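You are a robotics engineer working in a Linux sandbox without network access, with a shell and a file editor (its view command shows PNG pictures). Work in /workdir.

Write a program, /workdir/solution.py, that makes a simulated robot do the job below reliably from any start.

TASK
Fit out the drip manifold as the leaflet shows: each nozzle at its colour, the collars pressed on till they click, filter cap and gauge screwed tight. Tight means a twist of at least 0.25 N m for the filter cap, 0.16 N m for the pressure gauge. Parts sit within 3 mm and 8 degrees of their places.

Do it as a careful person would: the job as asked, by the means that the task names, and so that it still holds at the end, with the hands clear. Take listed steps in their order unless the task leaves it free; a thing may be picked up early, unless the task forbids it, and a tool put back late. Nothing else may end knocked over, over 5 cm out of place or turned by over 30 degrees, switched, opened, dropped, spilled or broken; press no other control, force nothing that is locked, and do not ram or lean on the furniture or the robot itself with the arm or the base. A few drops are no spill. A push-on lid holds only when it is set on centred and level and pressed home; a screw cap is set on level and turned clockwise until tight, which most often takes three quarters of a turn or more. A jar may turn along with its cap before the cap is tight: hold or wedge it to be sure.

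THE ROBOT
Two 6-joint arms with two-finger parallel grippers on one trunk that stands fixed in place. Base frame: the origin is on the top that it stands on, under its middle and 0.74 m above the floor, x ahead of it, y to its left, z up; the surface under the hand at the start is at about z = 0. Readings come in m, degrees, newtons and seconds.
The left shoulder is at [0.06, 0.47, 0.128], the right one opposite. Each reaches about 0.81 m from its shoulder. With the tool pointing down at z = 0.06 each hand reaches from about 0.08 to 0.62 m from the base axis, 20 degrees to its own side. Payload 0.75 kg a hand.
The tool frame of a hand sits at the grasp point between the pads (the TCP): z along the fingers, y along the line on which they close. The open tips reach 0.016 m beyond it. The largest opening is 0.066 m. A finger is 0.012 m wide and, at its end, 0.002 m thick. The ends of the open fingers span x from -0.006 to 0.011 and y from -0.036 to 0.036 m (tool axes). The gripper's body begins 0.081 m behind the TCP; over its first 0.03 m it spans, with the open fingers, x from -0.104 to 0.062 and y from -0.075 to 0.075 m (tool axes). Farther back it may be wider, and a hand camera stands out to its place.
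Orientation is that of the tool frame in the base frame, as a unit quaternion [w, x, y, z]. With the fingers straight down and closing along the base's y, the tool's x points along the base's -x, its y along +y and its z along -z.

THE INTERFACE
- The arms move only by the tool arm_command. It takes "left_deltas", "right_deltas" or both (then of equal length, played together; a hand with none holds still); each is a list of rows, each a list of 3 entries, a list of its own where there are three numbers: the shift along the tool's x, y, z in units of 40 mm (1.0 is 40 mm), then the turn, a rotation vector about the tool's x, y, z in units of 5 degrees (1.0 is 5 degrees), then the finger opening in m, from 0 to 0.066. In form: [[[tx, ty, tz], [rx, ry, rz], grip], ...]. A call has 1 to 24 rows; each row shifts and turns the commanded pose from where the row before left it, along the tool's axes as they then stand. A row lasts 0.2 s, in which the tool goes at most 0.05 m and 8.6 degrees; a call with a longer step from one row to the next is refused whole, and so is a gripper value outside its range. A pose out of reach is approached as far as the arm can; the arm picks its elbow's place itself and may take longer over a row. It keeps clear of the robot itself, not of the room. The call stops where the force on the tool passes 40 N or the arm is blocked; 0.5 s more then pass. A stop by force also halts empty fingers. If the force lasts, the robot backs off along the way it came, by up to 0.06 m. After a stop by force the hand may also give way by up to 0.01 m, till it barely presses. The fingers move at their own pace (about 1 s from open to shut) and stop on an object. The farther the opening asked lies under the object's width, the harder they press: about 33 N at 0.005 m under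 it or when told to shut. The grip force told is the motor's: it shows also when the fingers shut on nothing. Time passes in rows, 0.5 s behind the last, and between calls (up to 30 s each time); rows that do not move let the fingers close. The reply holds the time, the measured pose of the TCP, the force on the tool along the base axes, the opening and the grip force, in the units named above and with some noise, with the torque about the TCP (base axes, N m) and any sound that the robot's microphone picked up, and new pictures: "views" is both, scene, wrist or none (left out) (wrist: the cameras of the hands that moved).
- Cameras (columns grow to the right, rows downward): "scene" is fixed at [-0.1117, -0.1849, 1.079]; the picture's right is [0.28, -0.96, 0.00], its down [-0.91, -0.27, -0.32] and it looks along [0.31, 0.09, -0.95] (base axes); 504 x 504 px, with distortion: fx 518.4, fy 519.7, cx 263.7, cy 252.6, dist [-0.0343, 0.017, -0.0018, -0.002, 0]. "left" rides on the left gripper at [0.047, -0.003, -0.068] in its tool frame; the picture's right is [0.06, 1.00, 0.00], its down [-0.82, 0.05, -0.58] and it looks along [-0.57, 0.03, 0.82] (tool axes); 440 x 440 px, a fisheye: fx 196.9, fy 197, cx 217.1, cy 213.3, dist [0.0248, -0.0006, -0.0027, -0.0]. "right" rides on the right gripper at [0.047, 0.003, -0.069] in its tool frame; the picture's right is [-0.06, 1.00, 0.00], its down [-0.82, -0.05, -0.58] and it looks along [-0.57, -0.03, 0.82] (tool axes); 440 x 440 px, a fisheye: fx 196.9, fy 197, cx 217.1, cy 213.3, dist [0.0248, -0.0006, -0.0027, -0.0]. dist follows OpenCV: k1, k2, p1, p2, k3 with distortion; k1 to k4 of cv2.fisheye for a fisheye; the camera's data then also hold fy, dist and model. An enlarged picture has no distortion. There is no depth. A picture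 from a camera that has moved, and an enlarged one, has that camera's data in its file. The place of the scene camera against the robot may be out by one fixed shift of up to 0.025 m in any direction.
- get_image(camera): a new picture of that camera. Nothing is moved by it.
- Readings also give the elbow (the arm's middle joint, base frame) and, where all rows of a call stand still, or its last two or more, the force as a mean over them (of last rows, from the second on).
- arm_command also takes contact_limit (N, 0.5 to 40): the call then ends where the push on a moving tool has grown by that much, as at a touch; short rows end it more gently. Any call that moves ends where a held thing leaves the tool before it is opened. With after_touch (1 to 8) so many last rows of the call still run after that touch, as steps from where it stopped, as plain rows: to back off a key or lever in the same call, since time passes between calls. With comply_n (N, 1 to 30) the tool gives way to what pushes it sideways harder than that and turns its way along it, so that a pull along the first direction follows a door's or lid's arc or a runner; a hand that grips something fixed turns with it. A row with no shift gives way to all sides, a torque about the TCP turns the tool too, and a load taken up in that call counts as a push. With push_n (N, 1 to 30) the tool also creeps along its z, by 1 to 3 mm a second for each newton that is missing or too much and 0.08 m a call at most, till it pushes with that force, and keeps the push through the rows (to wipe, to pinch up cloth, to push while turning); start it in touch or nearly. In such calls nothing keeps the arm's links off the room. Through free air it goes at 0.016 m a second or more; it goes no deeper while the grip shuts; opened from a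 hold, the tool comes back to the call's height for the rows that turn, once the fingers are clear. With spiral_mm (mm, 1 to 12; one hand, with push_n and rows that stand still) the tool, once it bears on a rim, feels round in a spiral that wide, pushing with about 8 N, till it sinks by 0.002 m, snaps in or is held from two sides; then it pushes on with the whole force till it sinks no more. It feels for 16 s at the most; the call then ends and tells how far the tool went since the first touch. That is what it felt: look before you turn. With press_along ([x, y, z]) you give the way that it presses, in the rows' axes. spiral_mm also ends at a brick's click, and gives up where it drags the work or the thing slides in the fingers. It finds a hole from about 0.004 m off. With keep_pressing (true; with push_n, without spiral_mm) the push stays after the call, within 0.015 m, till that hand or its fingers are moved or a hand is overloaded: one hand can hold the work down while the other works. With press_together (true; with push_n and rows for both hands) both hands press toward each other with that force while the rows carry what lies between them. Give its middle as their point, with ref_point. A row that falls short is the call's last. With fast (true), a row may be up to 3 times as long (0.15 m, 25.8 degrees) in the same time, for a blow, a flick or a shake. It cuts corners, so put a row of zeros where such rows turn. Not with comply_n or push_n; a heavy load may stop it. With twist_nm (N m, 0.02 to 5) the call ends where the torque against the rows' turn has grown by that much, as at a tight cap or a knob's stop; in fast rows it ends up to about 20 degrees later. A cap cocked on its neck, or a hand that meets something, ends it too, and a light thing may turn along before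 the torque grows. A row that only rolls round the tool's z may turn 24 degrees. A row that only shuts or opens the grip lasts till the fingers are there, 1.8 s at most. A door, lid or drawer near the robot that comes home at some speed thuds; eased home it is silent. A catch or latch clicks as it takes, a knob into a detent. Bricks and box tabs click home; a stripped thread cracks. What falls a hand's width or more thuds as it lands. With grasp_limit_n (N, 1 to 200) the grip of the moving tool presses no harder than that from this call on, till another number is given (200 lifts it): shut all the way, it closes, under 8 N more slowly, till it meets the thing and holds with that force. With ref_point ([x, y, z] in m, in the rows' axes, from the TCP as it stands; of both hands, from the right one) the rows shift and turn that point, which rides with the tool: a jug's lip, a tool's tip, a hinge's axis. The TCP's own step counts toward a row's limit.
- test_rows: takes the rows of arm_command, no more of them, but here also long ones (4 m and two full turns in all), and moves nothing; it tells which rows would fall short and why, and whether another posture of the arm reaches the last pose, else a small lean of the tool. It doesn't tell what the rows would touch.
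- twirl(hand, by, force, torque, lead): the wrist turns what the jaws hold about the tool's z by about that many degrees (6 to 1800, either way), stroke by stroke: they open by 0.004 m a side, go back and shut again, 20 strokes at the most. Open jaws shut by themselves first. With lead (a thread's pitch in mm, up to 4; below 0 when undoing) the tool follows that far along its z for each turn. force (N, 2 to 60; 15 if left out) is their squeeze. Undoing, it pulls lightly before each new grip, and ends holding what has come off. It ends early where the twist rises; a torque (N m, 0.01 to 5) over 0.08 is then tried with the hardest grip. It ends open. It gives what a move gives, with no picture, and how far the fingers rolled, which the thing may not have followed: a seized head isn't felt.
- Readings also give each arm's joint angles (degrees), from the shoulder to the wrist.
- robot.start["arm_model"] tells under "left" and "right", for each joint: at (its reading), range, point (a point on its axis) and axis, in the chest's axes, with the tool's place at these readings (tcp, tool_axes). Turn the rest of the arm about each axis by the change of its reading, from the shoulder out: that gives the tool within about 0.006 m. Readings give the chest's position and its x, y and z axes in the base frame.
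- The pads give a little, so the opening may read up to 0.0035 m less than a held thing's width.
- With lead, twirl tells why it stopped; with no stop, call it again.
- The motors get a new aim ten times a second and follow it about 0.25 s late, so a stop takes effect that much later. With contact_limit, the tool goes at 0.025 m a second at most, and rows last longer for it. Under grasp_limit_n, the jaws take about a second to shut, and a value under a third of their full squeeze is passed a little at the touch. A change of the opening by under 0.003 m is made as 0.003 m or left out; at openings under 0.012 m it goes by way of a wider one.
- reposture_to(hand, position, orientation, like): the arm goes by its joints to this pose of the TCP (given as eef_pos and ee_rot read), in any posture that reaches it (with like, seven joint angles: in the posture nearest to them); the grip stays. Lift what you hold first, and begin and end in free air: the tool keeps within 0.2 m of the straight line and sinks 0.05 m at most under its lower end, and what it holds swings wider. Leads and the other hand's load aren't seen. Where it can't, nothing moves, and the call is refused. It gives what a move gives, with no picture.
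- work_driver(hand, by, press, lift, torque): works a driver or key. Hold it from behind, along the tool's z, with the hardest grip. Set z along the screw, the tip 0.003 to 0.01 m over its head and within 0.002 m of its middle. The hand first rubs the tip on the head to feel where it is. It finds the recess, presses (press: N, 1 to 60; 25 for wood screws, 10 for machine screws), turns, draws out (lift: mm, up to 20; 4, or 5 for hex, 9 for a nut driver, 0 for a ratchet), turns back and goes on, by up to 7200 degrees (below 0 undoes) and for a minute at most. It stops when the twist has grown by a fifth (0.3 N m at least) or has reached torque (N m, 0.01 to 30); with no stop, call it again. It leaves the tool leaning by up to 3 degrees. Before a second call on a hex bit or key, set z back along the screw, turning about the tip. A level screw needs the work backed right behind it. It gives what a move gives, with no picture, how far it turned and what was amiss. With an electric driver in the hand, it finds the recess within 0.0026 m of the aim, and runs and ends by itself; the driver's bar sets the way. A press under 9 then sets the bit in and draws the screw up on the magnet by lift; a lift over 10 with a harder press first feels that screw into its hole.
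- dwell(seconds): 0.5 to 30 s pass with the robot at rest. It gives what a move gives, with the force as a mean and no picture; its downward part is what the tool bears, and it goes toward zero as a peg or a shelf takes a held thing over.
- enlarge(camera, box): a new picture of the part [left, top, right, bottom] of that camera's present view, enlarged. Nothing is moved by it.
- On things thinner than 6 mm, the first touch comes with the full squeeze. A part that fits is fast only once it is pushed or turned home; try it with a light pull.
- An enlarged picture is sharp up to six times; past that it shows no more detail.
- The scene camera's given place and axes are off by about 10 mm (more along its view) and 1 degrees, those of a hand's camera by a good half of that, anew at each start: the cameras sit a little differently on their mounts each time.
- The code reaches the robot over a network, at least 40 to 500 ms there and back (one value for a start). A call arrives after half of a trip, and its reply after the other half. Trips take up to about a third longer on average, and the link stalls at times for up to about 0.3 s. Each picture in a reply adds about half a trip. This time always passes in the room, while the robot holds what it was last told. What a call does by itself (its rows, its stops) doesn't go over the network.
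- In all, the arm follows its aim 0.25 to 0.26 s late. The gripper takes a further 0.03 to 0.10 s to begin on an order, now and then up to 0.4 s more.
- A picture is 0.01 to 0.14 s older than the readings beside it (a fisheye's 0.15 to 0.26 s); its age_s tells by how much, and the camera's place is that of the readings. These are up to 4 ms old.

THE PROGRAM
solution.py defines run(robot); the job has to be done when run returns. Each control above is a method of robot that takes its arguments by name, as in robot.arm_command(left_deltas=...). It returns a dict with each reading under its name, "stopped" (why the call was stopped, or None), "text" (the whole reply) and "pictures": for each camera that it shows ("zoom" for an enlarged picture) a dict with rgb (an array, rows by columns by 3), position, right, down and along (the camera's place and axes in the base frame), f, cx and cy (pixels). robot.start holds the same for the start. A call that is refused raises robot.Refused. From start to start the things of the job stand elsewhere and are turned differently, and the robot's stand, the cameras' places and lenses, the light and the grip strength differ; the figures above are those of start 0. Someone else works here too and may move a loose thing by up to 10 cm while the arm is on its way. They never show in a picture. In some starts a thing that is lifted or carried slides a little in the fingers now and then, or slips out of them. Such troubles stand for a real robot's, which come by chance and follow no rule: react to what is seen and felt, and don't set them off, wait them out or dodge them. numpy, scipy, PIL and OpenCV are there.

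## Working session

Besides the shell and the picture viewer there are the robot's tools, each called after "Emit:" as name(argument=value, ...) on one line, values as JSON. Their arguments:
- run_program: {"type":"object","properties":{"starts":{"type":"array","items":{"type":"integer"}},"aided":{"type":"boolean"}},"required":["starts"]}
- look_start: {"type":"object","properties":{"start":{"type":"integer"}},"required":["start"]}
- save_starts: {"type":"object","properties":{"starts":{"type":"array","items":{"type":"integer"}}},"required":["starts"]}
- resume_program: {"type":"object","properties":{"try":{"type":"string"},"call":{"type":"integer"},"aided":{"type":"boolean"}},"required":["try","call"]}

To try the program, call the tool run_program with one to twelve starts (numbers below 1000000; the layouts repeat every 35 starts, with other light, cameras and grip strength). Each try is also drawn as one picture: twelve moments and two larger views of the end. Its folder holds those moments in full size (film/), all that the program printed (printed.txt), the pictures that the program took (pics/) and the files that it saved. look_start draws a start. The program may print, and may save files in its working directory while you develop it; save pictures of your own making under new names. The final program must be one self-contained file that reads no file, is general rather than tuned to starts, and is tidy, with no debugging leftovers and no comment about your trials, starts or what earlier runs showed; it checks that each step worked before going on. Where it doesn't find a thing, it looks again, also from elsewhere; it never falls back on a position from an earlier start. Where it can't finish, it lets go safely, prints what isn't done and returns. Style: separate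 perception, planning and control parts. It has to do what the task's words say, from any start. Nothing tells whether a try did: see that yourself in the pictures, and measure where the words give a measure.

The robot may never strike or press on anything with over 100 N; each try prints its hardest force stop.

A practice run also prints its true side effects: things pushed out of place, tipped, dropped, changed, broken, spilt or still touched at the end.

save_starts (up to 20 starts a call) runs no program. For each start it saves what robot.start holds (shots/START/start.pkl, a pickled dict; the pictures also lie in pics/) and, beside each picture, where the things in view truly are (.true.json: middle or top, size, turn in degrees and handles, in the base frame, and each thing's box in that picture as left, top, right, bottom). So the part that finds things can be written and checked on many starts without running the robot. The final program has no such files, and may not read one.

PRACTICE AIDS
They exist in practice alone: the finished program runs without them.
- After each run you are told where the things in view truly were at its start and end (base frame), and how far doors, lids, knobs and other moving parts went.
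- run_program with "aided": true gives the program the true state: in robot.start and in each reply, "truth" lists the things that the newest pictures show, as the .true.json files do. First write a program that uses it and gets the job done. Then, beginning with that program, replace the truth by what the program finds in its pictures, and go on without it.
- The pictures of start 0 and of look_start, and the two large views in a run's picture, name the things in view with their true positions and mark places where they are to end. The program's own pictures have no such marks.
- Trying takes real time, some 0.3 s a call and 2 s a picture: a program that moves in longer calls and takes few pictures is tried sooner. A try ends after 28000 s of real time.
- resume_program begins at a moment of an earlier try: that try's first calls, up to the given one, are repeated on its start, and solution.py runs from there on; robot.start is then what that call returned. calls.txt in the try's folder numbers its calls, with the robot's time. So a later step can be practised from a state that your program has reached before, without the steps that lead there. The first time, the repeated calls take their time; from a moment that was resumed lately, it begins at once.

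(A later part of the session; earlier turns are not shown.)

```bash
cd /workdir && cat mk.sh && wc -l src/*.py && ls tools && ls
```

```text
#!/bin/bash
# usage: mk.sh [extra files] -> solution.py (dev build);  mk.sh final -> clean build
cd /workdir/src; F="a_geom.py b_vision.py c_kin.py d_models.py e_calib.py e_parts.py f_plan.py f_grasp.py g_servo.py h_job.py i_steps.py"
if [ "$1" = final ]; then cat $F | grep -v '#DEV$' > ../solution.py; else cat $F dev.py "$@" > ../solution.py; fi; python -m py_compile ../solution.py
    88 src/a_geom.py
   316 src/b_vision.py
    80 src/c_kin.py
    32 src/cam.py
   185 src/d_models.py
    60 src/dev.py
   141 src/e_calib.py
   167 src/e_parts.py
    34 src/explib.py
   154 src/f_grasp.py
   186 src/f_plan.py
   267 src/g_servo.py
   216 src/h_job.py
   365 src/i_steps.py
    57 src/x_do.py
    13 src/x_ring.py
    22 src/x_run.py
    17 src/x_tq.py
  2400 total
al.py
c1.py
close.pkl
close2.pkl
core.py
k1.pkl
k1.py
kin.py
lib.py
manif.py
mont.py
obs.pkl
obs2.pkl
p1.py
q1.py
q10.py
q2.py
q3.py
q4.py
q5.py
q6.py
q7.py
q8.py
q9.py
r1.py
r2.py
r3.py
s1.py
s2.py
t1.py
t2.py
t3.py
t4.py
t5.py
t6.py
t7.py
t8.py
__pycache__
mk.sh
pics
runs
shots
solution.py
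src
start0
tools
v
```

```bash
cd /workdir && cat src/i_steps.py
```

```text
# ----------------------------------------------------------------------------
# The job
# ----------------------------------------------------------------------------

ROLL_END = 150 * DEG
TWIST_MARGIN = 1.75             # a screw is tightened to this multiple of its least torque, as friction blurs the reading


class Fitter:
    """Takes the parts one by one to their seats, and deals with what goes wrong on the way."""

    def __init__(self, cell):
        self.cell = cell
        self.arm = self.thing = self.held = None        # the hand that holds a part, that part, and its pose in the tool
        self.lost_near = None                           # where a part has gone missing
        self.shunned = []                               # tool poses at which something has failed

    def do_step(self, seats):
        """Fills the seats of one step and takes them off the list; returns whether all were filled."""
        patience = 7 + len(seats)
        while seats and patience:
            patience -= 1
            try:
                self.handle_one(seats)
            except Setback as setback:
                print(f"Trying again: {setback}")
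                self.recover()
        return not seats

    def handle_one(self, seats):
        """Fits one part, or sets one down so that it can be taken in a better way."""
        cell = self.cell
        self.find_parts(seats)
        thing, seat, goal, (_, grasp, arm) = self.choose(seats)
        note("==", seat and seat.name, arm.side, thing.middle / MM, thing.tilt / DEG, "lean", angle_between(grasp.pose.axis, -UP) / DEG)  #DEV
        self.pick(arm, thing, grasp)
        if seat is None:
            self.set_down(goal)
            return
        self.put_on(seat, goal)
        cell.fitted.append(thing)
        seats.remove(seat)
        self.shunned.clear()
        print(f"Fitted: {seat.name}")

    # Choosing what to do

    def at_hand(self, seats):
        wanted = [(seat.kind, seat.colour) for seat in seats]
        return [thing for thing in self.cell.loose if (thing.kind, thing.colour) in wanted]

    def find_parts(self, seats):
        cell = self.cell
        if self.lost_near is not None:
            around = [self.lost_near * [1, 1, 0] + at(x, y).p for x, y in ((0, 0), (-70, 70), (70, -70))]
            self.lost_near = None
            cell.search(seats, around, thorough=True)
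        if not self.at_hand(seats):
            cell.search(seats, cell.on_table(FIRST_SEARCH), thorough=False)
            cell.search(seats, cell.on_table(SECOND_SEARCH), thorough=True)
        if not self.at_hand(seats):
            raise Setback(f"no part was found for the {seats[0].name}")

    def in_the_way(self, arm, thing):
        """The obstacles at a part's goal. The ring is let go with one finger right beside the screen."""
        return self.cell.obstacles(arm, [thing] + (self.cell.fitted if thing.kind is RING else []))

    def plan(self, thing, goal, stands_for=None):
        """The best way, as (cost, grasp, arm), to bring a thing to a goal, or None."""
        options, listed = [], stands_for or thing
        for arm in self.cell.arms:
            if max(level_distance(place, arm.linkage.shoulder) for place in (thing.middle, goal.poses[0].p)) < 0.72:
                move = plan_move(arm.linkage, thing, goal, self.cell.obstacles(arm, [listed]), self.in_the_way(arm, listed),
                                 arm.joints, self.shunned)
                options.append(move and (move[0] + 0.4 * (arm is not self.cell.active), move[1], arm))
        return cheapest(options)

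    def choose(self, seats):
        """A thing, its seat (None if it is only to be set down), its goal, and the way there."""
        bench = self.cell.bench
        things = sorted(self.at_hand(seats), key=lambda thing: (thing.tilt > 20 * DEG, -thing.middle[1]))
        pairs = [(thing, [seat for seat in seats if seat.colour == thing.colour][:2]) for thing in things]
        for thing, fitting in pairs:
            for seat in fitting:
                way = self.plan(thing, seat_goal(seat, bench))
                if way:
                    return thing, seat, seat_goal(seat, bench), way
        for thing, fitting in pairs:
            for goal in self.stopovers(thing, fitting[0]):
                way = self.plan(thing, goal)
                if way:
                    return thing, None, goal, way
        raise Setback(f"no way was found to take a {things[0].kind.name} to its seat")

    def stopovers(self, thing, seat):
        """Goals on the table from which a part can be taken to its seat, or where it is at least nearer to upright."""
        kind, final = thing.kind, seat_goal(seat, self.cell.bench)
        spots_near = self.cell.free_spots(0.5 * (thing.middle + self.cell.bench(at(-260, seat.y).p)))
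        for rest in kind.stopovers:
            for spot in spots_near:
                headings = [heading for heading in (YAWS[::3] if rest[0] else YAWS[:1])
                            if self.plan(Thing(kind, kind.resting(spot + rest[1] * UP, rest[0], heading)), final, thing)]
                if headings and rest[0]:
                    yield table_goal(kind, spot, rest, headings)
                elif headings or rest[0] < thing.tilt - 45 * DEG:
                    yield table_goal(kind, spot, rest)

    # Taking and carrying

    def pick(self, arm, thing, grasp):
        cell, kind = self.cell, thing.kind
        cell.travel(arm, level_frame(thing.pose) @ grasp.pose @ Pose(-(grasp.back + 0.015) * UP), opening=grasp.opening)
        self.look_again(arm, thing)
        frame = level_frame(thing.pose)
        tool = frame @ grasp.pose
        self.shunned.append(tool)
        near = tool @ Pose(-grasp.back * UP)
        arm.go(near)
        arm.centre(near, tolerance=0.8 * MM)
        arm.go(tool @ at(z=-4), 0.008)
        arm.advance(arm.miss(tool), tool, learn=False)
        note("pick miss", arm.miss(tool) / MM, (arm.joints / DEG).round())  #DEV
        held = aligned(arm.tool.inv @ frame, [0, 1, 0])
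        arm.set_fingers(0, kind.squeeze)
        note("gap", arm.gap / MM, arm.reading("gripper_force"))  #DEV
        if not arm.holds(kind):
            arm.set_fingers(grasp.opening)
            arm.go(near, 0.008)
            raise Setback(f"the fingers did not get hold of the {kind.name}")
        cell.loose.remove(thing)
        self.arm, self.thing, self.held = arm, thing, held.shifted([0, kind.aside - held(kind.grips[0] * UP)[1], 0])
        self.shunned.pop()
        arm.go(arm.tool.shifted(0.03 * UP), 0.008)

    def look_again(self, arm, thing):
        """Finds a part anew from close by; it may have been moved since it was seen."""
        cell, point = self.cell, thing.middle
        view = arm.look_at(point, thing.kind.size + 0.018)
        seen = recognise(view, thing.kind, thing.colour, view.pose.p, point, cell.floors(point), cell.blockers(point, [thing]), thing.pose)
        if seen is None:
            cell.loose.remove(thing)
            self.shunned.append(arm.tool)
            self.lost_near = point
            raise Setback(f"a {thing.kind.name} is no longer where it was")
        before, thing.pose = thing.pose, seen.pose
        if level_distance(point, thing.middle) > 0.008 or np.linalg.norm(level_frame(before).step_to(level_frame(seen.pose))[3:]) > 12 * DEG:
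            raise Setback(f"a {thing.kind.name} lies otherwise than it seemed to")

    def hover(self, goal):
        """Carries the held part over a goal and sees how it sits in the fingers. Returns its pose there and the picture."""
        cell, arm, kind = self.cell, self.arm, self.thing.kind
        for _ in range(4):
            self.check_hold()
            placing = plan_placing(arm.linkage, kind, self.held, goal, self.in_the_way(arm, self.thing), arm.joints, self.shunned)
            if placing is None:
                raise Setback(f"the {kind.name} cannot be put there as it is held")
            place = placing[1]
            cell.travel(arm, (place @ self.held.inv).shifted(goal.rise * UP), load=load_balls(kind, self.held))
            view = arm.look_at([arm.tool(self.held(kind.middle)), place.p + goal.rise * UP - 0.025 * UP], max(kind.size + 0.006, 0.036))
            self.check_hold()
            before, seen = self.held, find_held(view, kind, self.held)
            if seen is None:
                self.shunned.append(place @ self.held.inv)
                continue
            self.held = seen
            if np.linalg.norm(seen.p - before.p) < 0.006 and angle_between(seen.axis, before.axis) < 8 * DEG:
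                return place, view
        raise Setback(f"it is not clear how the {kind.name} sits in the fingers")

    def check_hold(self):
        if not self.arm.holds(self.thing.kind):
            raise Setback(f"the {self.thing.kind.name} has left the fingers")

    def let_go(self, rise):
        """Opens the fingers a little and draws the hand up. Returns the arm."""
        arm, kind = self.arm, self.thing.kind
        self.thing.pose = arm.tool @ self.held
        self.arm = self.thing = self.held = None
        arm.set_fingers(kind.width + (0.0034 if kind is RING else 0.008))
        arm.go(arm.tool.shifted(rise * UP), 0.01)
        return arm

    def set_down(self, goal):
        place, _ = self.hover(goal)
        self.arm.sink(place @ self.held.inv, [place.p[2] + 0.004], self.held.p)
        self.check_hold()
        self.cell.loose.append(self.thing)
        self.let_go(0.04)

    # Fitting

    def put_on(self, seat, goal):
        """Lowers the held part on its seat, makes it fast in the way of its kind, and sees that it sits there."""
        cell, arm, thing, kind = self.cell, self.arm, self.thing, seat.kind
        for _ in range(3):
            place, view = self.hover(goal)
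            if seat.twist and (np.hypot(*self.held.p[:2]) > 3.5 * MM or angle_between(self.held.axis, -UP) > 5 * DEG):
                raise Setback(f"the {kind.name} is held askew")
            others = [(other.kind.shape, other.pose) for other in cell.fitted]
            bench = find_bench(view, cell.bench, others + [(kind.shape, view.tool @ self.held)])
            target = place.shifted(bench.p - cell.bench.p) @ self.held.inv
            clicks = cell.link.clicks
            height = arm.sink(target, seat.gates, self.held.p)
            self.check_hold()
            if height < 3.5 * MM or cell.link.clicks > clicks:
                break
            self.shunned.append(target)
            arm.go(target.shifted(goal.rise * UP), 0.008)
        else:
            raise Setback(f"the {seat.name} does not go on")
        if seat.twist:
            self.screw(seat, bench)
        elif kind is COLLAR:
            self.press_till_click(arm, self.held.p, clicks, (16, 26))
        self.let_go(goal.rise)
        self.finish(arm, thing, seat, bench, clicks)

    def finish(self, arm, thing, seat, bench, clicks):
        """Looks at a part that was let go on its seat, and pushes a ring or a collar home where it is not yet."""
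        cell, kind, home = self.cell, seat.kind, seat.pose(bench, seat.home)
        for _ in range(4):
            view = arm.look_at(home(kind.middle), kind.size + 0.016)
            pose = find_on_seat(view, seat, bench, [(MANIFOLD, bench)] + [(other.kind.shape, other.pose) for other in cell.fitted])
            if pose is None:
                break
            thing.pose = pose
            sits = np.linalg.norm(pose.p - home.p) < 3 * MM and angle_between(pose.axis, UP) < 6 * DEG
            if sits and (kind is not COLLAR or cell.link.clicks > clicks):
                thing.pose = seat.pose(cell.bench, seat.home)
                return
            if kind not in (RING, COLLAR):
                break
            self.push_down(arm, thing, seat, bench, clicks)
        if pose is None:
            self.lost_near = home.p
        else:
            cell.loose.append(thing)
        raise Setback(f"the {seat.name} does not sit as it should")

    def push_down(self, arm, thing, seat, bench, clicks):
        """Pushes on a ring or a collar with both fingertips, one on either side of what it goes round."""
        cell, kind = self.cell, seat.kind
        opening, top = (0.046, seat.home + kind.height) if kind is RING else (0.018, seat.landing + kind.height)
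        body, obstacles, options = Body(arm.linkage, opening), cell.obstacles(arm), []
        for yaw in YAWS:
            for lean in np.array([0, -12, 12]) * DEG:
                axes = tool_axes(yaw, lean)
                tool = Pose(seat.pose(bench, top + 5 * MM * abs(np.sin(lean))).p - axes @ PAD, axes)
                cost = rate_poses(body, [tool, tool.shifted(0.05 * UP)], obstacles, arm.joints, 0.3 * MM)
                if cost is not None:
                    options.append((cost + 10 * abs(lean) + 15 * abs(thing.pose.axis @ tool_axes(yaw)[:, 0]), tool))
        if not options:
            raise Setback(f"the {seat.name} cannot be reached")
        tool = cheapest(options)[1]
        above = tool.shifted((seat.gates[0] + 0.02 - top) * UP)
        cell.travel(arm, above, 0.01)
        arm.set_fingers(opening)
        arm.sink(tool, [seat.gates[0]] + [NECK_TOP * MM] * (kind is RING))
        if kind is COLLAR:
            self.press_till_click(arm, PAD, clicks, (18, 28, 36))
        else:
            arm.press(5, PAD)
        arm.go(above, 0.01)
        arm.set_fingers(OPEN)

    def press_till_click(self, arm, point, clicks, forces):
        for force in forces:
            if self.cell.link.clicks == clicks:
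                arm.press(force, point)

    def screw(self, seat, bench):
        """Turns the held part on, stroke by stroke, and then slowly till the wrist feels that it is tight."""
        arm, kind = self.arm, seat.kind
        centre, grip = seat.pose(bench, 0).p, arm.tool.p[2] - seat.landing

        def regrip(foot, squeeze):
            arm.set_fingers(kind.width + 0.009)
            arm.roll(-ROLL_END - arm.roll_angle)
            tool = Pose(centre + (foot + grip) * UP, turn_between(arm.tool.axis, -UP) @ arm.tool.R)
            arm.advance(arm.miss(tool, TIP * UP), tool, TIP * UP)
            arm.centre(tool, TIP * UP, 0.7 * MM)
            arm.set_fingers(0, squeeze)
            self.check_hold()

        arm.press(4, self.held.p)
        turned = 0.0
        for _ in range(8):
            start = arm.roll_angle
            stopped = arm.roll(ROLL_END - start, twist_nm=0.6 * seat.twist + 0.03)
            turned += arm.roll_angle - start
            note("stroke", turned / DEG, arm.reading("wrist_torque"), arm.reading("wrist_force"), (arm.tool(TIP * UP) - centre) / MM)  #DEV
            regrip(max(seat.home, seat.landing - PITCH * turned / (2 * np.pi)), 200 if stopped else 12)
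            if stopped and self.tighten(TWIST_MARGIN * seat.twist):
                return
        raise Setback(f"the {kind.name} does not get tight")

    def tighten(self, torque):
        """Turns on in small steps; returns whether the torque was reached."""
        arm, trace = self.arm, []
        for _ in range(40):
            felt = abs(arm.reading("wrist_torque")[2])
            trace.append(felt)  #DEV
            if felt > torque:
                break
            arm.roll(np.clip((torque - felt) / 0.04, 2, 7) * DEG)
        note("tighten", np.array(trace))  #DEV
        return felt > torque

    # After a setback

    def recover(self):
        """Sets down what is still held, and takes the hand up."""
        arm = self.cell.active
        try:
            if self.thing is not None and self.arm.holds(self.thing.kind):
                self.put_aside()
        except Setback as setback:
            print(f"Letting go: {setback}")
        if arm is None:
            return
        if self.thing is not None:
            self.lost_near = arm.tool.p
            self.arm = self.thing = self.held = None
            self.cell.link.call("dwell", seconds=2)
        if arm.opening == 0:
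            arm.set_fingers(arm.gap + 0.009)
        try:
            arm.go(arm.tool.shifted(0.03 * UP), 0.008)
        except Setback as setback:
            print(f"The hand stays where it is: {setback}")

    def put_aside(self):
        arm, kind = self.arm, self.thing.kind
        if self.thing.kind in SCREWED and arm.tool(self.held.p)[2] < NECK_TOP * MM and abs(self.cell.bench.inv(arm.tool.p)[0]) < 0.01:
            raise Setback(f"the {kind.name} is on its thread")
        arm.go(arm.tool.shifted(0.03 * UP), 0.008)
        for rest in kind.stopovers:
            for spot in self.cell.free_spots(arm.tool.p):
                goal = table_goal(kind, spot, rest)
                if plan_placing(arm.linkage, kind, self.held, goal, self.in_the_way(arm, self.thing), arm.joints):
                    return self.set_down(goal)
        raise Setback(f"there is no place to set the {kind.name} down")


def run(robot):
    cell = Cell(robot)
    fitter, steps = Fitter(cell), None
    try:
        steps = leaflet_steps(cell.calibrate())
        cell.search(sum(steps, []), cell.on_table(FIRST_SEARCH), thorough=False)
        survey_note(cell, steps)  #DEV
        for seats in steps:
            if not fitter.do_step(seats):
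                break
    except Setback as setback:
        print(f"Giving up: {setback}")
    try:
        if cell.active is not None:
            cell.park(cell.active)
    except Setback as setback:
        print(f"The arm could not be parked: {setback}")
    undone = ["all parts"] if steps is None else [seat.name for seat in sum(steps, [])]
    print("Not done: " + ", ".join(undone) if undone else "The manifold is fitted out.")
```

```bash
cd /workdir && cat src/g_servo.py src/h_job.py
```

```text
# ----------------------------------------------------------------------------
# Control: driving the arms
# ----------------------------------------------------------------------------

class Setback(Exception):
    """A step did not go as planned; the job goes on with a fresh look."""


class Link:
    """The connection to the robot; it keeps the newest readings and counts the clicks that were heard."""

    def __init__(self, robot):
        self.robot = robot
        self.readings = robot.start
        self.clicks = 0

    def call(self, name, **arguments):
        try:
            reply = getattr(self.robot, name)(**arguments)
        except self.robot.Refused as refusal:
            raise Setback(f"the robot refused a call ({refusal})") from refusal
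        if "left_eef_pos" in reply:
            self.readings = reply
        self.clicks += any(sound in str(reply.get("heard")) for sound in ("snap", "click"))
        if reply.get("heard") or reply.get("stopped"): note("!!", reply.get("heard"), str(reply.get("stopped"))[:110])  #DEV
        return reply


class Arm:
    """One arm, driven in true joint angles, with the sag and the friction of its joints made up for."""

    SAG = np.array([0, -0.13, -0.09, -0.35, -0.3, 0]) * DEG              # per N m of weight
    FRICTION = np.array([0.1, 0.2, 0.03, 0.04, 0.05, 0.2]) * DEG
    FRICTION_PER_LOAD = np.array([0, 0.055, 0.05, 0.1, 0.1, 0]) * DEG
    YIELD = 0.7                                         # the share of a press that arrives at the fingers
    NUDGE = np.array([0, 0, 0, 0, 0, 1.5]) * DEG       # the robot takes up a small correction only along with a larger step

    def __init__(self, link, side):
        self.link, self.side = link, side
        self.nominal = Linkage(side, link.robot.start)
        self.linkage = Linkage(side, link.robot.start)          # with its foot where it truly is
        self.offsets = np.zeros(6)                  # true joint angles less the read ones
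        self.lens = View(link.robot.start["pictures"][side])
        self.told_mount = self.read_tool().inv @ self.lens.pose
        self.mount = self.told_mount                # the camera in the tool's frame
        self.opening = OPEN
        self.aim = None
        self.guess_aim(sagged=True)

    def reading(self, name):
        return np.array(self.link.readings[f"{self.side}_{name}"], float)

    def read_tool(self):
        w, x, y, z = self.reading("ee_rot")
        return Pose(self.reading("eef_pos"), Rotation.from_quat([x, y, z, w]).as_matrix())

    def rough_joints(self):
        return np.delete(self.reading("joint angles"), 2) * DEG

    def read_joints(self, q=None, tool=None):
        """The read joint angles, made finer with the read pose of the tool."""
        if q is None:
            q, tool = self.rough_joints(), self.read_tool()
        weights = np.repeat([1 / (0.06 * MM), 1 / (0.04 * DEG)], 3)
        slope = np.vstack([self.linkage.jacobian(q) * weights[:, None], np.eye(6) / (0.06 * DEG)])
        miss = np.r_[self.nominal.forward(q).step_to(tool) * weights, np.zeros(6)]
        return q + np.linalg.lstsq(slope, miss, rcond=None)[0]

    @property
    def joints(self):
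        return self.read_joints() + self.offsets

    @property
    def tool(self):
        return self.linkage.forward(self.joints)

    @property
    def gap(self):
        return float(self.reading("finger_gap"))

    def look(self, box=None):
        """A picture from this hand's camera, enlarged to a box if one is given, placed as truly as is known."""
        if box is None:
            view = View(self.link.call("get_image", camera=self.side)["pictures"][self.side])
        else:
            box = np.clip(np.round(box), 0, len(self.lens.rgb)).astype(int).tolist()
            view = View(self.link.call("enlarge", camera=self.side, box=box)["pictures"]["zoom"])
        view.told, view.joints, view.gap = view.pose, self.rough_joints(), self.gap
        return self.place(view)

    def look_at(self, points, radius):
        """An enlarged picture of all that lies within a radius of some points."""
        lens = self.lens.placed(self.tool @ self.mount)
        points = np.atleast_2d(points)
        pixels, sizes = lens.project(points), np.array([[radius * lens.scale_at(point)] for point in points])
        low, high = (pixels - sizes).min(0), (pixels + sizes).max(0)
        middle, half = np.clip((low + high) / 2, 45, len(lens.rgb) - 45), np.clip(np.max(high - low) / 2, 36, 130)
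        return self.look(np.r_[middle - half, middle + half])

    def place(self, view):
        view.joints = self.read_joints(view.joints, view.told @ self.told_mount.inv)
        view.tool = self.linkage.forward(view.joints + self.offsets)
        view.pose = view.tool @ self.mount
        hide_fingers(view, self.mount)
        return view

    def guess_aim(self, sagged):
        """Takes up the commanded pose afresh after the robot has changed it by itself."""
        q = self.read_joints()
        self.aim = q + self.SAG * self.linkage.weight(q) * (1.0 if sagged else 0.6)

    def _aim_for(self, q, way, load=0.0):
        weight = self.linkage.weight(q) + load
        friction = self.FRICTION + self.FRICTION_PER_LOAD * np.abs(weight)
        return q - self.offsets + self.SAG * weight + way * friction

    def _send(self, aims, **options):
        """Plays commanded joint angles, one set a row, and returns the last reply."""
        poses, fine = [self.linkage.forward(self.aim)], []
        for aim in aims:
            before = fine[-1] if fine else self.aim
            step = poses[-1].step_to(self.linkage.forward(aim))
            parts = int(np.ceil(max(np.linalg.norm(step[:3]) / 0.046, np.linalg.norm(step[3:]) / (8 * DEG), 1)))
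            for part in range(1, parts + 1):
                fine.append(before + (aim - before) * part / parts)
                poses.append(self.linkage.forward(fine[-1]))
        steps = [a.inv @ b for a, b in zip(poses, poses[1:])]
        rows = [[(s.p / 0.04).tolist(), (turn_vector(s.R) / (5 * DEG)).tolist(), self.opening] for s in steps]
        for first in range(0, len(rows), 24):
            reply = self.link.call("arm_command", **{f"{self.side}_deltas": rows[first:first + 24]}, **options)
            self.aim = fine[min(first + 24, len(fine)) - 1]
            if reply["stopped"]:
                self.guess_aim(sagged=False)
                break
        return reply

    def drive(self, path, learn=True, **options):
        """Follows true joint angles, one set a row, and comes to rest. Returns why it was stopped, if it was."""
        start = self.joints
        way, turned_at, aims = np.zeros(6), start.copy(), []
        for before, q in zip([start] + list(path), path):
            if not aims:
                way = np.sign(path[min(3, len(path) - 1)] - start) * (np.abs(np.array(path) - start).max(0) > 0.025 * DEG)
            reverses = (q - before) * way < -0.01 * DEG
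            way, turned_at = np.where(reverses, -way, way), np.where(reverses, before, turned_at)
            aims.append(self._aim_for(q, way))
        last = aims[-1]
        aims[-1] = last - self.NUDGE * (way[5] or 1)
        aims += [last] * 3 + [self._aim_for(path[-1], 0.2 * way)]
        stopped = self._send(aims, **options)["stopped"]
        if learn and not stopped:
            self._learn(path[-1], way)
        return stopped

    def _learn(self, target, way):
        """What a moved joint has missed is taken as an error in the idea of its command."""
        moved = (way != 0) & (np.arange(6) < 5)
        self.aim = self.aim + 0.7 * moved * np.clip(self.joints - target, -1.5 * DEG, 1.5 * DEG)

    def line_to(self, target, pace=0.03):
        """Joint angles along the straight way to a tool pose, eased at both ends; pace is metres a row."""
        here = self.tool
        step = here.step_to(target)
        rows = int(np.ceil(1.5 * max(np.linalg.norm(step[:3]), 0.25 * np.linalg.norm(step[3:])) / pace)) + 1
        shares = 0.5 - 0.5 * np.cos(np.pi * np.arange(1, rows + 1) / rows)
        path = [self.linkage.inverse(here.nudged(share * step)) for share in shares]
        if any(q is None for q in path):
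            raise Setback("a straight move is out of reach")
        return list(np.unwrap([self.joints] + path, axis=0)[1:])

    def miss(self, target, point=PAD):
        """How far a point that rides with the tool is from where the target pose would have it."""
        return target(point) - self.tool(point)

    def trimmed(self, q, target, point):
        """Joint angles in which the wrist, having the least friction, takes up the point's sideways miss."""
        tool, centres, axes = self.linkage.frames(q)
        slope = np.cross(axes[3:5], tool(point) - centres[3:5]).T[:2]
        bend = np.linalg.solve(slope.T @ slope + 0.02 ** 2 * np.eye(2), slope.T @ (target(point) - tool(point))[:2])
        return q + np.r_[0, 0, 0, bend * (np.abs(bend) > 0.04 * DEG), 0]

    def go(self, target, pace=0.015):
        """Goes straight to a tool pose through free air."""
        stopped = self.drive(self.line_to(target, pace))
        if stopped:
            raise Setback(stopped)

    def centre(self, target, point=PAD, tolerance=0.5 * MM):
        """Brings a point that rides with the tool straight over or under its place in the target pose."""
        for _ in range(6):
            miss = np.linalg.norm(self.miss(target, point)[:2])
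            if miss < tolerance:
                break
            if miss > 3 * MM or angle_between(self.tool.axis, target.axis) > 1.2 * DEG:
                self.go(target)
            else:
                self.drive([self.trimmed(self.joints, target, point)])

    def advance(self, shift, target=None, point=PAD, **options):
        """A short, slow step; with a target, the point is kept over its place in that pose."""
        start, end = self.joints, self.line_to(self.tool.shifted(shift))[-1]
        if target is not None:
            end = self.trimmed(end, target, point)
        rows = int(np.linalg.norm(shift) / (3 * MM)) + 2
        return self.drive(list(np.linspace(start, end, rows + 1)[1:]), **options)

    def sink(self, target, gates, point=PAD):
        """Lowers a point that rides with the tool to its place in a target pose, centring it over each gate's height.

        It ends early where the hand is held up, and returns the height that is left.
        """
        floor = target(point)[2]
        for gate in gates:
            above = target.shifted((gate + 0.006 - floor) * UP)
            self.go(above, 0.008)
            self.centre(above, point, 0.5 * MM if gate == gates[-1] else 1 * MM)
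        height, free, slow = -self.miss(target, point)[2], self.reading("wrist_force")[2], 0
        trace = []  #DEV
        while height > 0.8 * MM and slow < 3:
            step = min(0.004 if floor + height > gates[-1] - 0.006 else 0.007, height + 0.5 * MM)
            stopped = self.advance(-step * UP, target, point, learn=floor + height - step > gates[-1])
            before, height = height, -self.miss(target, point)[2]
            trace.append(f"{height / MM:.1f}({np.hypot(*self.miss(target, point)[:2]) / MM:.1f},{self.reading('wrist_force')[2] - free:.0f})")  #DEV
            if stopped or before - height < 0.3 * step:
                slow += 3 if stopped or self.reading("wrist_force")[2] - free > 6 else 1
        note("sink", " ".join(trace))  #DEV
        return height

    def press(self, force, point, give=2 * MM):
        """Presses a point that rides with the tool straight down with about this force, and eases off again."""
        start, end = self.joints, self.line_to(self.tool.shifted(-give * UP))[-1]
        tool, centres, axes = self.linkage.frames(start)
        load = np.cross(axes, tool(point) - centres) @ (force / self.YIELD * UP)
        way = np.sign(end - start) * [0, 1, 1, 0, 1, 0]
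        shares = np.r_[np.linspace(0, 1, int(force / 4) + 3), 1, 1]
        reply = self._send([self._aim_for(start + share * (end - start), way, share * load) for share in shares])
        note("press", force, self.reading("wrist_force"), self.tool(point) / MM)  #DEV
        self._send([self._aim_for(self.joints, 0 * way, share * load) for share in (0.5, 0.15, 0.05) if not reply["stopped"] or share < 0.1])

    @property
    def roll_angle(self):
        """The wrist's roll, counted clockwise as seen along the fingers."""
        return self.linkage.sign * self.read_joints()[5]

    def roll(self, angle, **options):
        """Rolls the hand about its own axis. Returns why it was stopped, if it was."""
        count = int(np.ceil(abs(angle) / (23 * DEG)))
        rows = [[[0, 0, 0], [0, 0, float(angle / count / (5 * DEG))], self.opening]] * count
        stopped = self.link.call("arm_command", **{f"{self.side}_deltas": rows}, **options)["stopped"]
        self.aim = self.aim + np.r_[np.zeros(5), self.linkage.sign * angle]
        if stopped:
            self.guess_aim(sagged=False)
        return stopped

    def set_fingers(self, opening, force=200):
        """Opens or shuts the fingers and waits till they stand."""
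        self.opening = float(np.clip(opening, 0, OPEN))
        for _ in range(4):
            before = self.gap
            self._send([self.aim] * 2, grasp_limit_n=force)
            if abs(self.gap - before) < 0.3 * MM or abs(self.gap - self.opening) < 1 * MM:
                break

    def holds(self, kind):
        return self.opening == 0 and max(kind.width - 0.006, 0.0012) < self.gap < kind.width + 0.004


# ----------------------------------------------------------------------------
# The cell: two arms at a bench, and what is known to stand on it
# ----------------------------------------------------------------------------

WIDE = (122, 40, 312, 200)          # the part of a hand's picture that the fingers leave free
SIGHT = (217, 125)                  # a pixel in the middle of that part

# Where the left hand looks at the manifold from, in its frame: x, y, z in mm, then yaw, lean and roll in degrees.
SIGHTING_POSES = [(0, 60, 175, -60, 20, 0), (30, 200, 190, -100, 0, 0), (-40, 110, 160, -20, 25, 20),
                  (40, 130, 165, -125, -10, -20), (-30, 230, 200, -80, -20, 15), (20, 150, 165, 30, -10, 0),
                  (-10, 100, 145, -50, 0, -15), (-30, 170, 200, -55, 15, 32)]

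# The points of the table that a first and a second search look at, in the manifold's frame.
FIRST_SEARCH = [(-150, -80), (150, -80), (150, -340), (-130, -320), (-150, 200), (130, 200), (150, 460), (-150, 460)]
SECOND_SEARCH = [(0, 50), (0, -130), (-220, -20), (-200, -240), (-30, -420), (90, -230), (240, -260), (200, -450),
                 (0, 230), (110, 90), (-220, 130), (-230, 340), (-60, 380), (0, 560), (200, 380), (220, 540)]


class Cell:
    def __init__(self, robot):
        self.link = Link(robot)
        self.arms = (Arm(self.link, "left"), Arm(self.link, "right"))
        self.active = None                  # the arm that is at work; the other one is parked
        self.bench = self.leaflet = self.block = None       # the frames of the manifold, the leaflet and the nozzle block
        self.block_support = 0.48           # what a fit has to beat to be taken for the block
        self.loose, self.fitted = [], []
        self.ring_board = []                # the room round the ring's holder, where nothing is to be set down

    # What is in the way

    def furniture(self):
        return room_solids(self.bench) + ([] if self.bench is None else leaflet_solids(self.leaflet, self.bench))

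    def holders(self):
        return (([] if self.bench is None else manifold_solids(self.bench))
                + ([] if self.block is None else [box(self.block, (-62, 62), (-45, 45), (0, BLOCK_TOP))]))

    def obstacles(self, arm, without=()):
        other = self.arms[arm is self.arms[0]]
        tool, (_, _, elbow, wrist, _, _), _ = other.linkage.frames(other.linkage.inverse(self.parking(other)))
        parked = [post(tool, 110, -210, -55), post(tool, 60, -60, 20), post(pose_along(elbow, wrist - elbow), 50, -30, 330)]
        things = [thing for thing in self.loose + self.fitted if thing not in without]
        return Obstacles([TABLE] + parked + self.furniture() + self.holders() + thing_solids(things))

    def blockers(self, point, without=()):
        """The shapes, with their poses, that may hide something at a point."""
        things = [thing for thing in self.loose + self.fitted if thing not in without and level_distance(thing.middle, point) < 0.12]
        return [(MANIFOLD, self.bench)] * bool(abs(self.bench.inv(point)[0]) < 0.13) + [(thing.kind.shape, thing.pose) for thing in things]

    def floors(self, point):
        """The heights on which a part at a point may rest."""
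        near = Obstacles(self.holders()).clearance(np.array([[*point[:2], 0.008, 0.0]])) < 0.015
        return [0.0, PLATE * MM] if near else [0.0]

    def free_spots(self, near):
        """Some bare places on the table, those nearest to a point first."""
        obstacles = Obstacles(self.furniture() + self.holders() + thing_solids(self.loose) + self.ring_board)
        grid = [self.bench(at(x, y).p) for x in range(-200, 200, 20) for y in range(-400, 500, 20)]
        found = []
        for spot in sorted(grid, key=lambda spot: level_distance(spot, near)):
            if (len(found) < 4 and all(level_distance(spot, other) > 0.09 for other in found)
                    and obstacles.clearance(np.array([[*spot[:2], 0.01, 0.0]]), 0.08) > 0.072):
                found.append(spot)
        return found

    # Getting about

    @staticmethod
    def parking(arm):
        return Pose(arm.nominal.shoulder * [1, 1, 0] + [0.33, 0, 0.26], tool_axes(0))

    def travel(self, arm, tool, margin=0.02, opening=None, load=NO_LOAD):
        """Takes a hand to a pose by a clear way, after parking the other one, and sets the fingers as it goes."""
        if self.active not in (None, arm):
            self.park(self.active)
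        self.active = arm
        goal = arm.linkage.inverse(tool)
        if not within_limits(goal):
            raise Setback("a pose is out of reach")
        body = Body(arm.linkage, max(arm.gap, opening or 0), load)
        route = plan_high_route(body, arm.joints, goal, self.obstacles(arm), margin)
        if route is None:
            raise Setback("no clear way was found")
        arm.opening = opening or arm.opening
        stopped = arm.drive(timed(arm.linkage, route, 0.03 if len(load) else 0.04))
        if stopped:
            raise Setback(stopped)

    def park(self, arm):
        self.travel(arm, self.parking(arm), opening=OPEN)
        self.active = None

    def face(self, point, distance):
        """Brings a hand's camera over a point and returns that arm, or None where neither gets there."""
        options = []
        for arm in self.arms:
            look = plan_look(arm.linkage, arm.mount, arm.lens.rays(SIGHT), point, distance, self.obstacles(arm), arm.joints)
            options.append(look and (look[0] + 0.7 * (arm is not self.active), look[1], arm))
        if cheapest(options) is None:
            return None
        _, tool, arm = cheapest(options)
        self.travel(arm, tool, 0.03, OPEN)
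        return arm

    # Finding the manifold

    def calibrate(self):
        """Finds the manifold, and by it and by the fingers how the arms truly stand. Returns the label's colours."""
        looks, fingers = [], {}
        for arm in self.arms:
            self.park(arm)
        for arm in self.arms:
            own = self.sight_manifold(arm)
            steps = [arm.told_mount.step_to(look.read.inv @ look.wide.told) for look in own]
            arm.told_mount = arm.told_mount.nudged(np.mean(steps, axis=0))
            fingers[arm] = find_mount([look.wide for look in own] + [arm.look((117, 130, 317, 330))], arm.told_mount)
            arm.mount = fingers[arm].pose.inv
            looks += own
        self.adjust(self.arms, looks, fingers)
        for look in looks:
            look.fit(self.bench)
        misfits = self.adjust(self.arms, looks, fingers)
        note("calibrated", self.bench.p / MM, len(misfits), misfits.max(), [fit.support for fit in fingers.values()])  #DEV
        if np.median(misfits) > 2.5:
            raise Setback("the pictures of the manifold do not agree")
        self.leaflet = find_leaflet([look.wide for look in looks], self.bench)
        return label_colours([look.close for look in looks], self.bench)

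    def sight_manifold(self, arm):
        """Looks for the manifold with one hand, and then at it from many sides."""
        side, looks = -arm.linkage.sign, []
        for x, y, z in ((0.3, 0.03, 0.21), (0.3, 0.15, 0.28), (0.22, 0.05, 0.25), (0.38, 0.1, 0.27)):
            self.travel(arm, Pose([x, side * (y + 0.08 * (side < 0)), z], tool_axes(0, 0, side * 15 * DEG)), 0.04)
            looks.append(Sighting(arm, self.bench))
            if looks[-1].seen is not None:
                break
        else:
            raise Setback("the manifold was not found")
        self.bench = self.bench or looks[-1].wide.pose @ looks[-1].seen
        self.adjust([arm], looks, {})
        for x, y, z, yaw, lean, roll in SIGHTING_POSES:
            tool = self.bench @ Pose(at(x, y if side > 0 else 90 - y, z).p, tool_axes(side * yaw * DEG, lean * DEG, side * roll * DEG))
            if within_limits(arm.linkage.inverse(tool)):
                self.travel(arm, tool, 0.04)
                looks.append(Sighting(arm, self.bench))
        return looks

    def adjust(self, arms, looks, fingers):
        sightings = [(look.arm, look.arm.place(look.wide).joints, look.seen) for look in looks if look.seen is not None]
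        self.bench, misfits = calibrate(arms, sightings, fingers, self.bench)
        for look in looks:
            look.arm.place(look.wide)
            look.arm.place(look.close)
        return misfits

    # Finding the parts

    def missing(self, seats):
        """The kinds and colours of which fewer parts are known to lie about than these seats need."""
        lack = Counter((seat.kind, seat.colour) for seat in seats) - Counter((thing.kind, thing.colour) for thing in self.loose)
        return sorted(lack, key=lambda item: KINDS.index(item[0]))

    def search(self, seats, points, thorough):
        """Looks at one point after another till a part is known for each seat."""
        for point in points:
            if self.missing(seats):
                arm = self.face(point, 0.25 if thorough else 0.31)
                if arm is not None:
                    self.scan(arm, seats, point, thorough)

    def on_table(self, places):
        return [self.bench(at(x, y).p) for x, y in places]

    def scan(self, arm, seats, centre, thorough):
        """Takes a wide picture, and a close one of each patch of colour in it that no known thing accounts for."""
        above = from_above(arm.look())
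        eye = above.pose.p
        if not self.fitted:
            block = find_block(above)
            if block.support > self.block_support:
                self.block, self.block_support = block.pose, block.support
        for kind, colour in self.missing(seats):
            found = [spot for name in kind.tints_of(colour)[:1 + thorough] for spot in spots(above, kind, name)]
            for strength, pixel in sorted(found, key=lambda spot: -spot[0])[:40]:
                point = above.at_height(pixel, kind.rests[0][1])
                known = self.furniture() + thing_solids(self.loose + self.fitted)
                if not thorough:
                    known += [box(self.bench, (-53, -28), (-141, 141), (0, 17))] if kind is NOZZLE else self.holders()
                if (level_distance(point, centre) < 0.23 and (thorough or strength > 1.3) and (kind, colour) in self.missing(seats)
                        and in_sight(eye, above.at_height(pixel, min(point[2], PLATE * MM)), known)):
                    close = arm.look_at(point, kind.size + 0.025)
                    self.add(recognise(close, kind, colour, eye, point, self.floors(point), self.blockers(point)))

    def add(self, thing):
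        """Takes a newly seen part on the list, unless it is where another thing is known to be."""
        if thing is not None and Obstacles(thing_solids(self.loose + self.fitted) + manifold_solids(self.bench)
                                           + self.furniture()).clearance(np.r_[thing.middle, 0][None]) > 2 * MM:
            self.loose.append(thing)
            if thing.kind is RING and not self.ring_board:
                self.ring_board = [post(Pose(thing.middle * [1, 1, 0]), 90, 0, 30)]


class Sighting:
    """A wide and a close picture from one hand, and the manifold's pose in the camera's frame if they show it."""

    def __init__(self, arm, bench):
        self.arm, self.read = arm, arm.read_tool()
        self.wide, self.close = arm.look(), arm.look(WIDE)
        self.seen = None
        self.fit(bench)

    def fit(self, bench):
        fit = find_manifold(self.wide, self.close, bench)
        self.seen = fit and self.wide.pose.inv @ fit.pose
```

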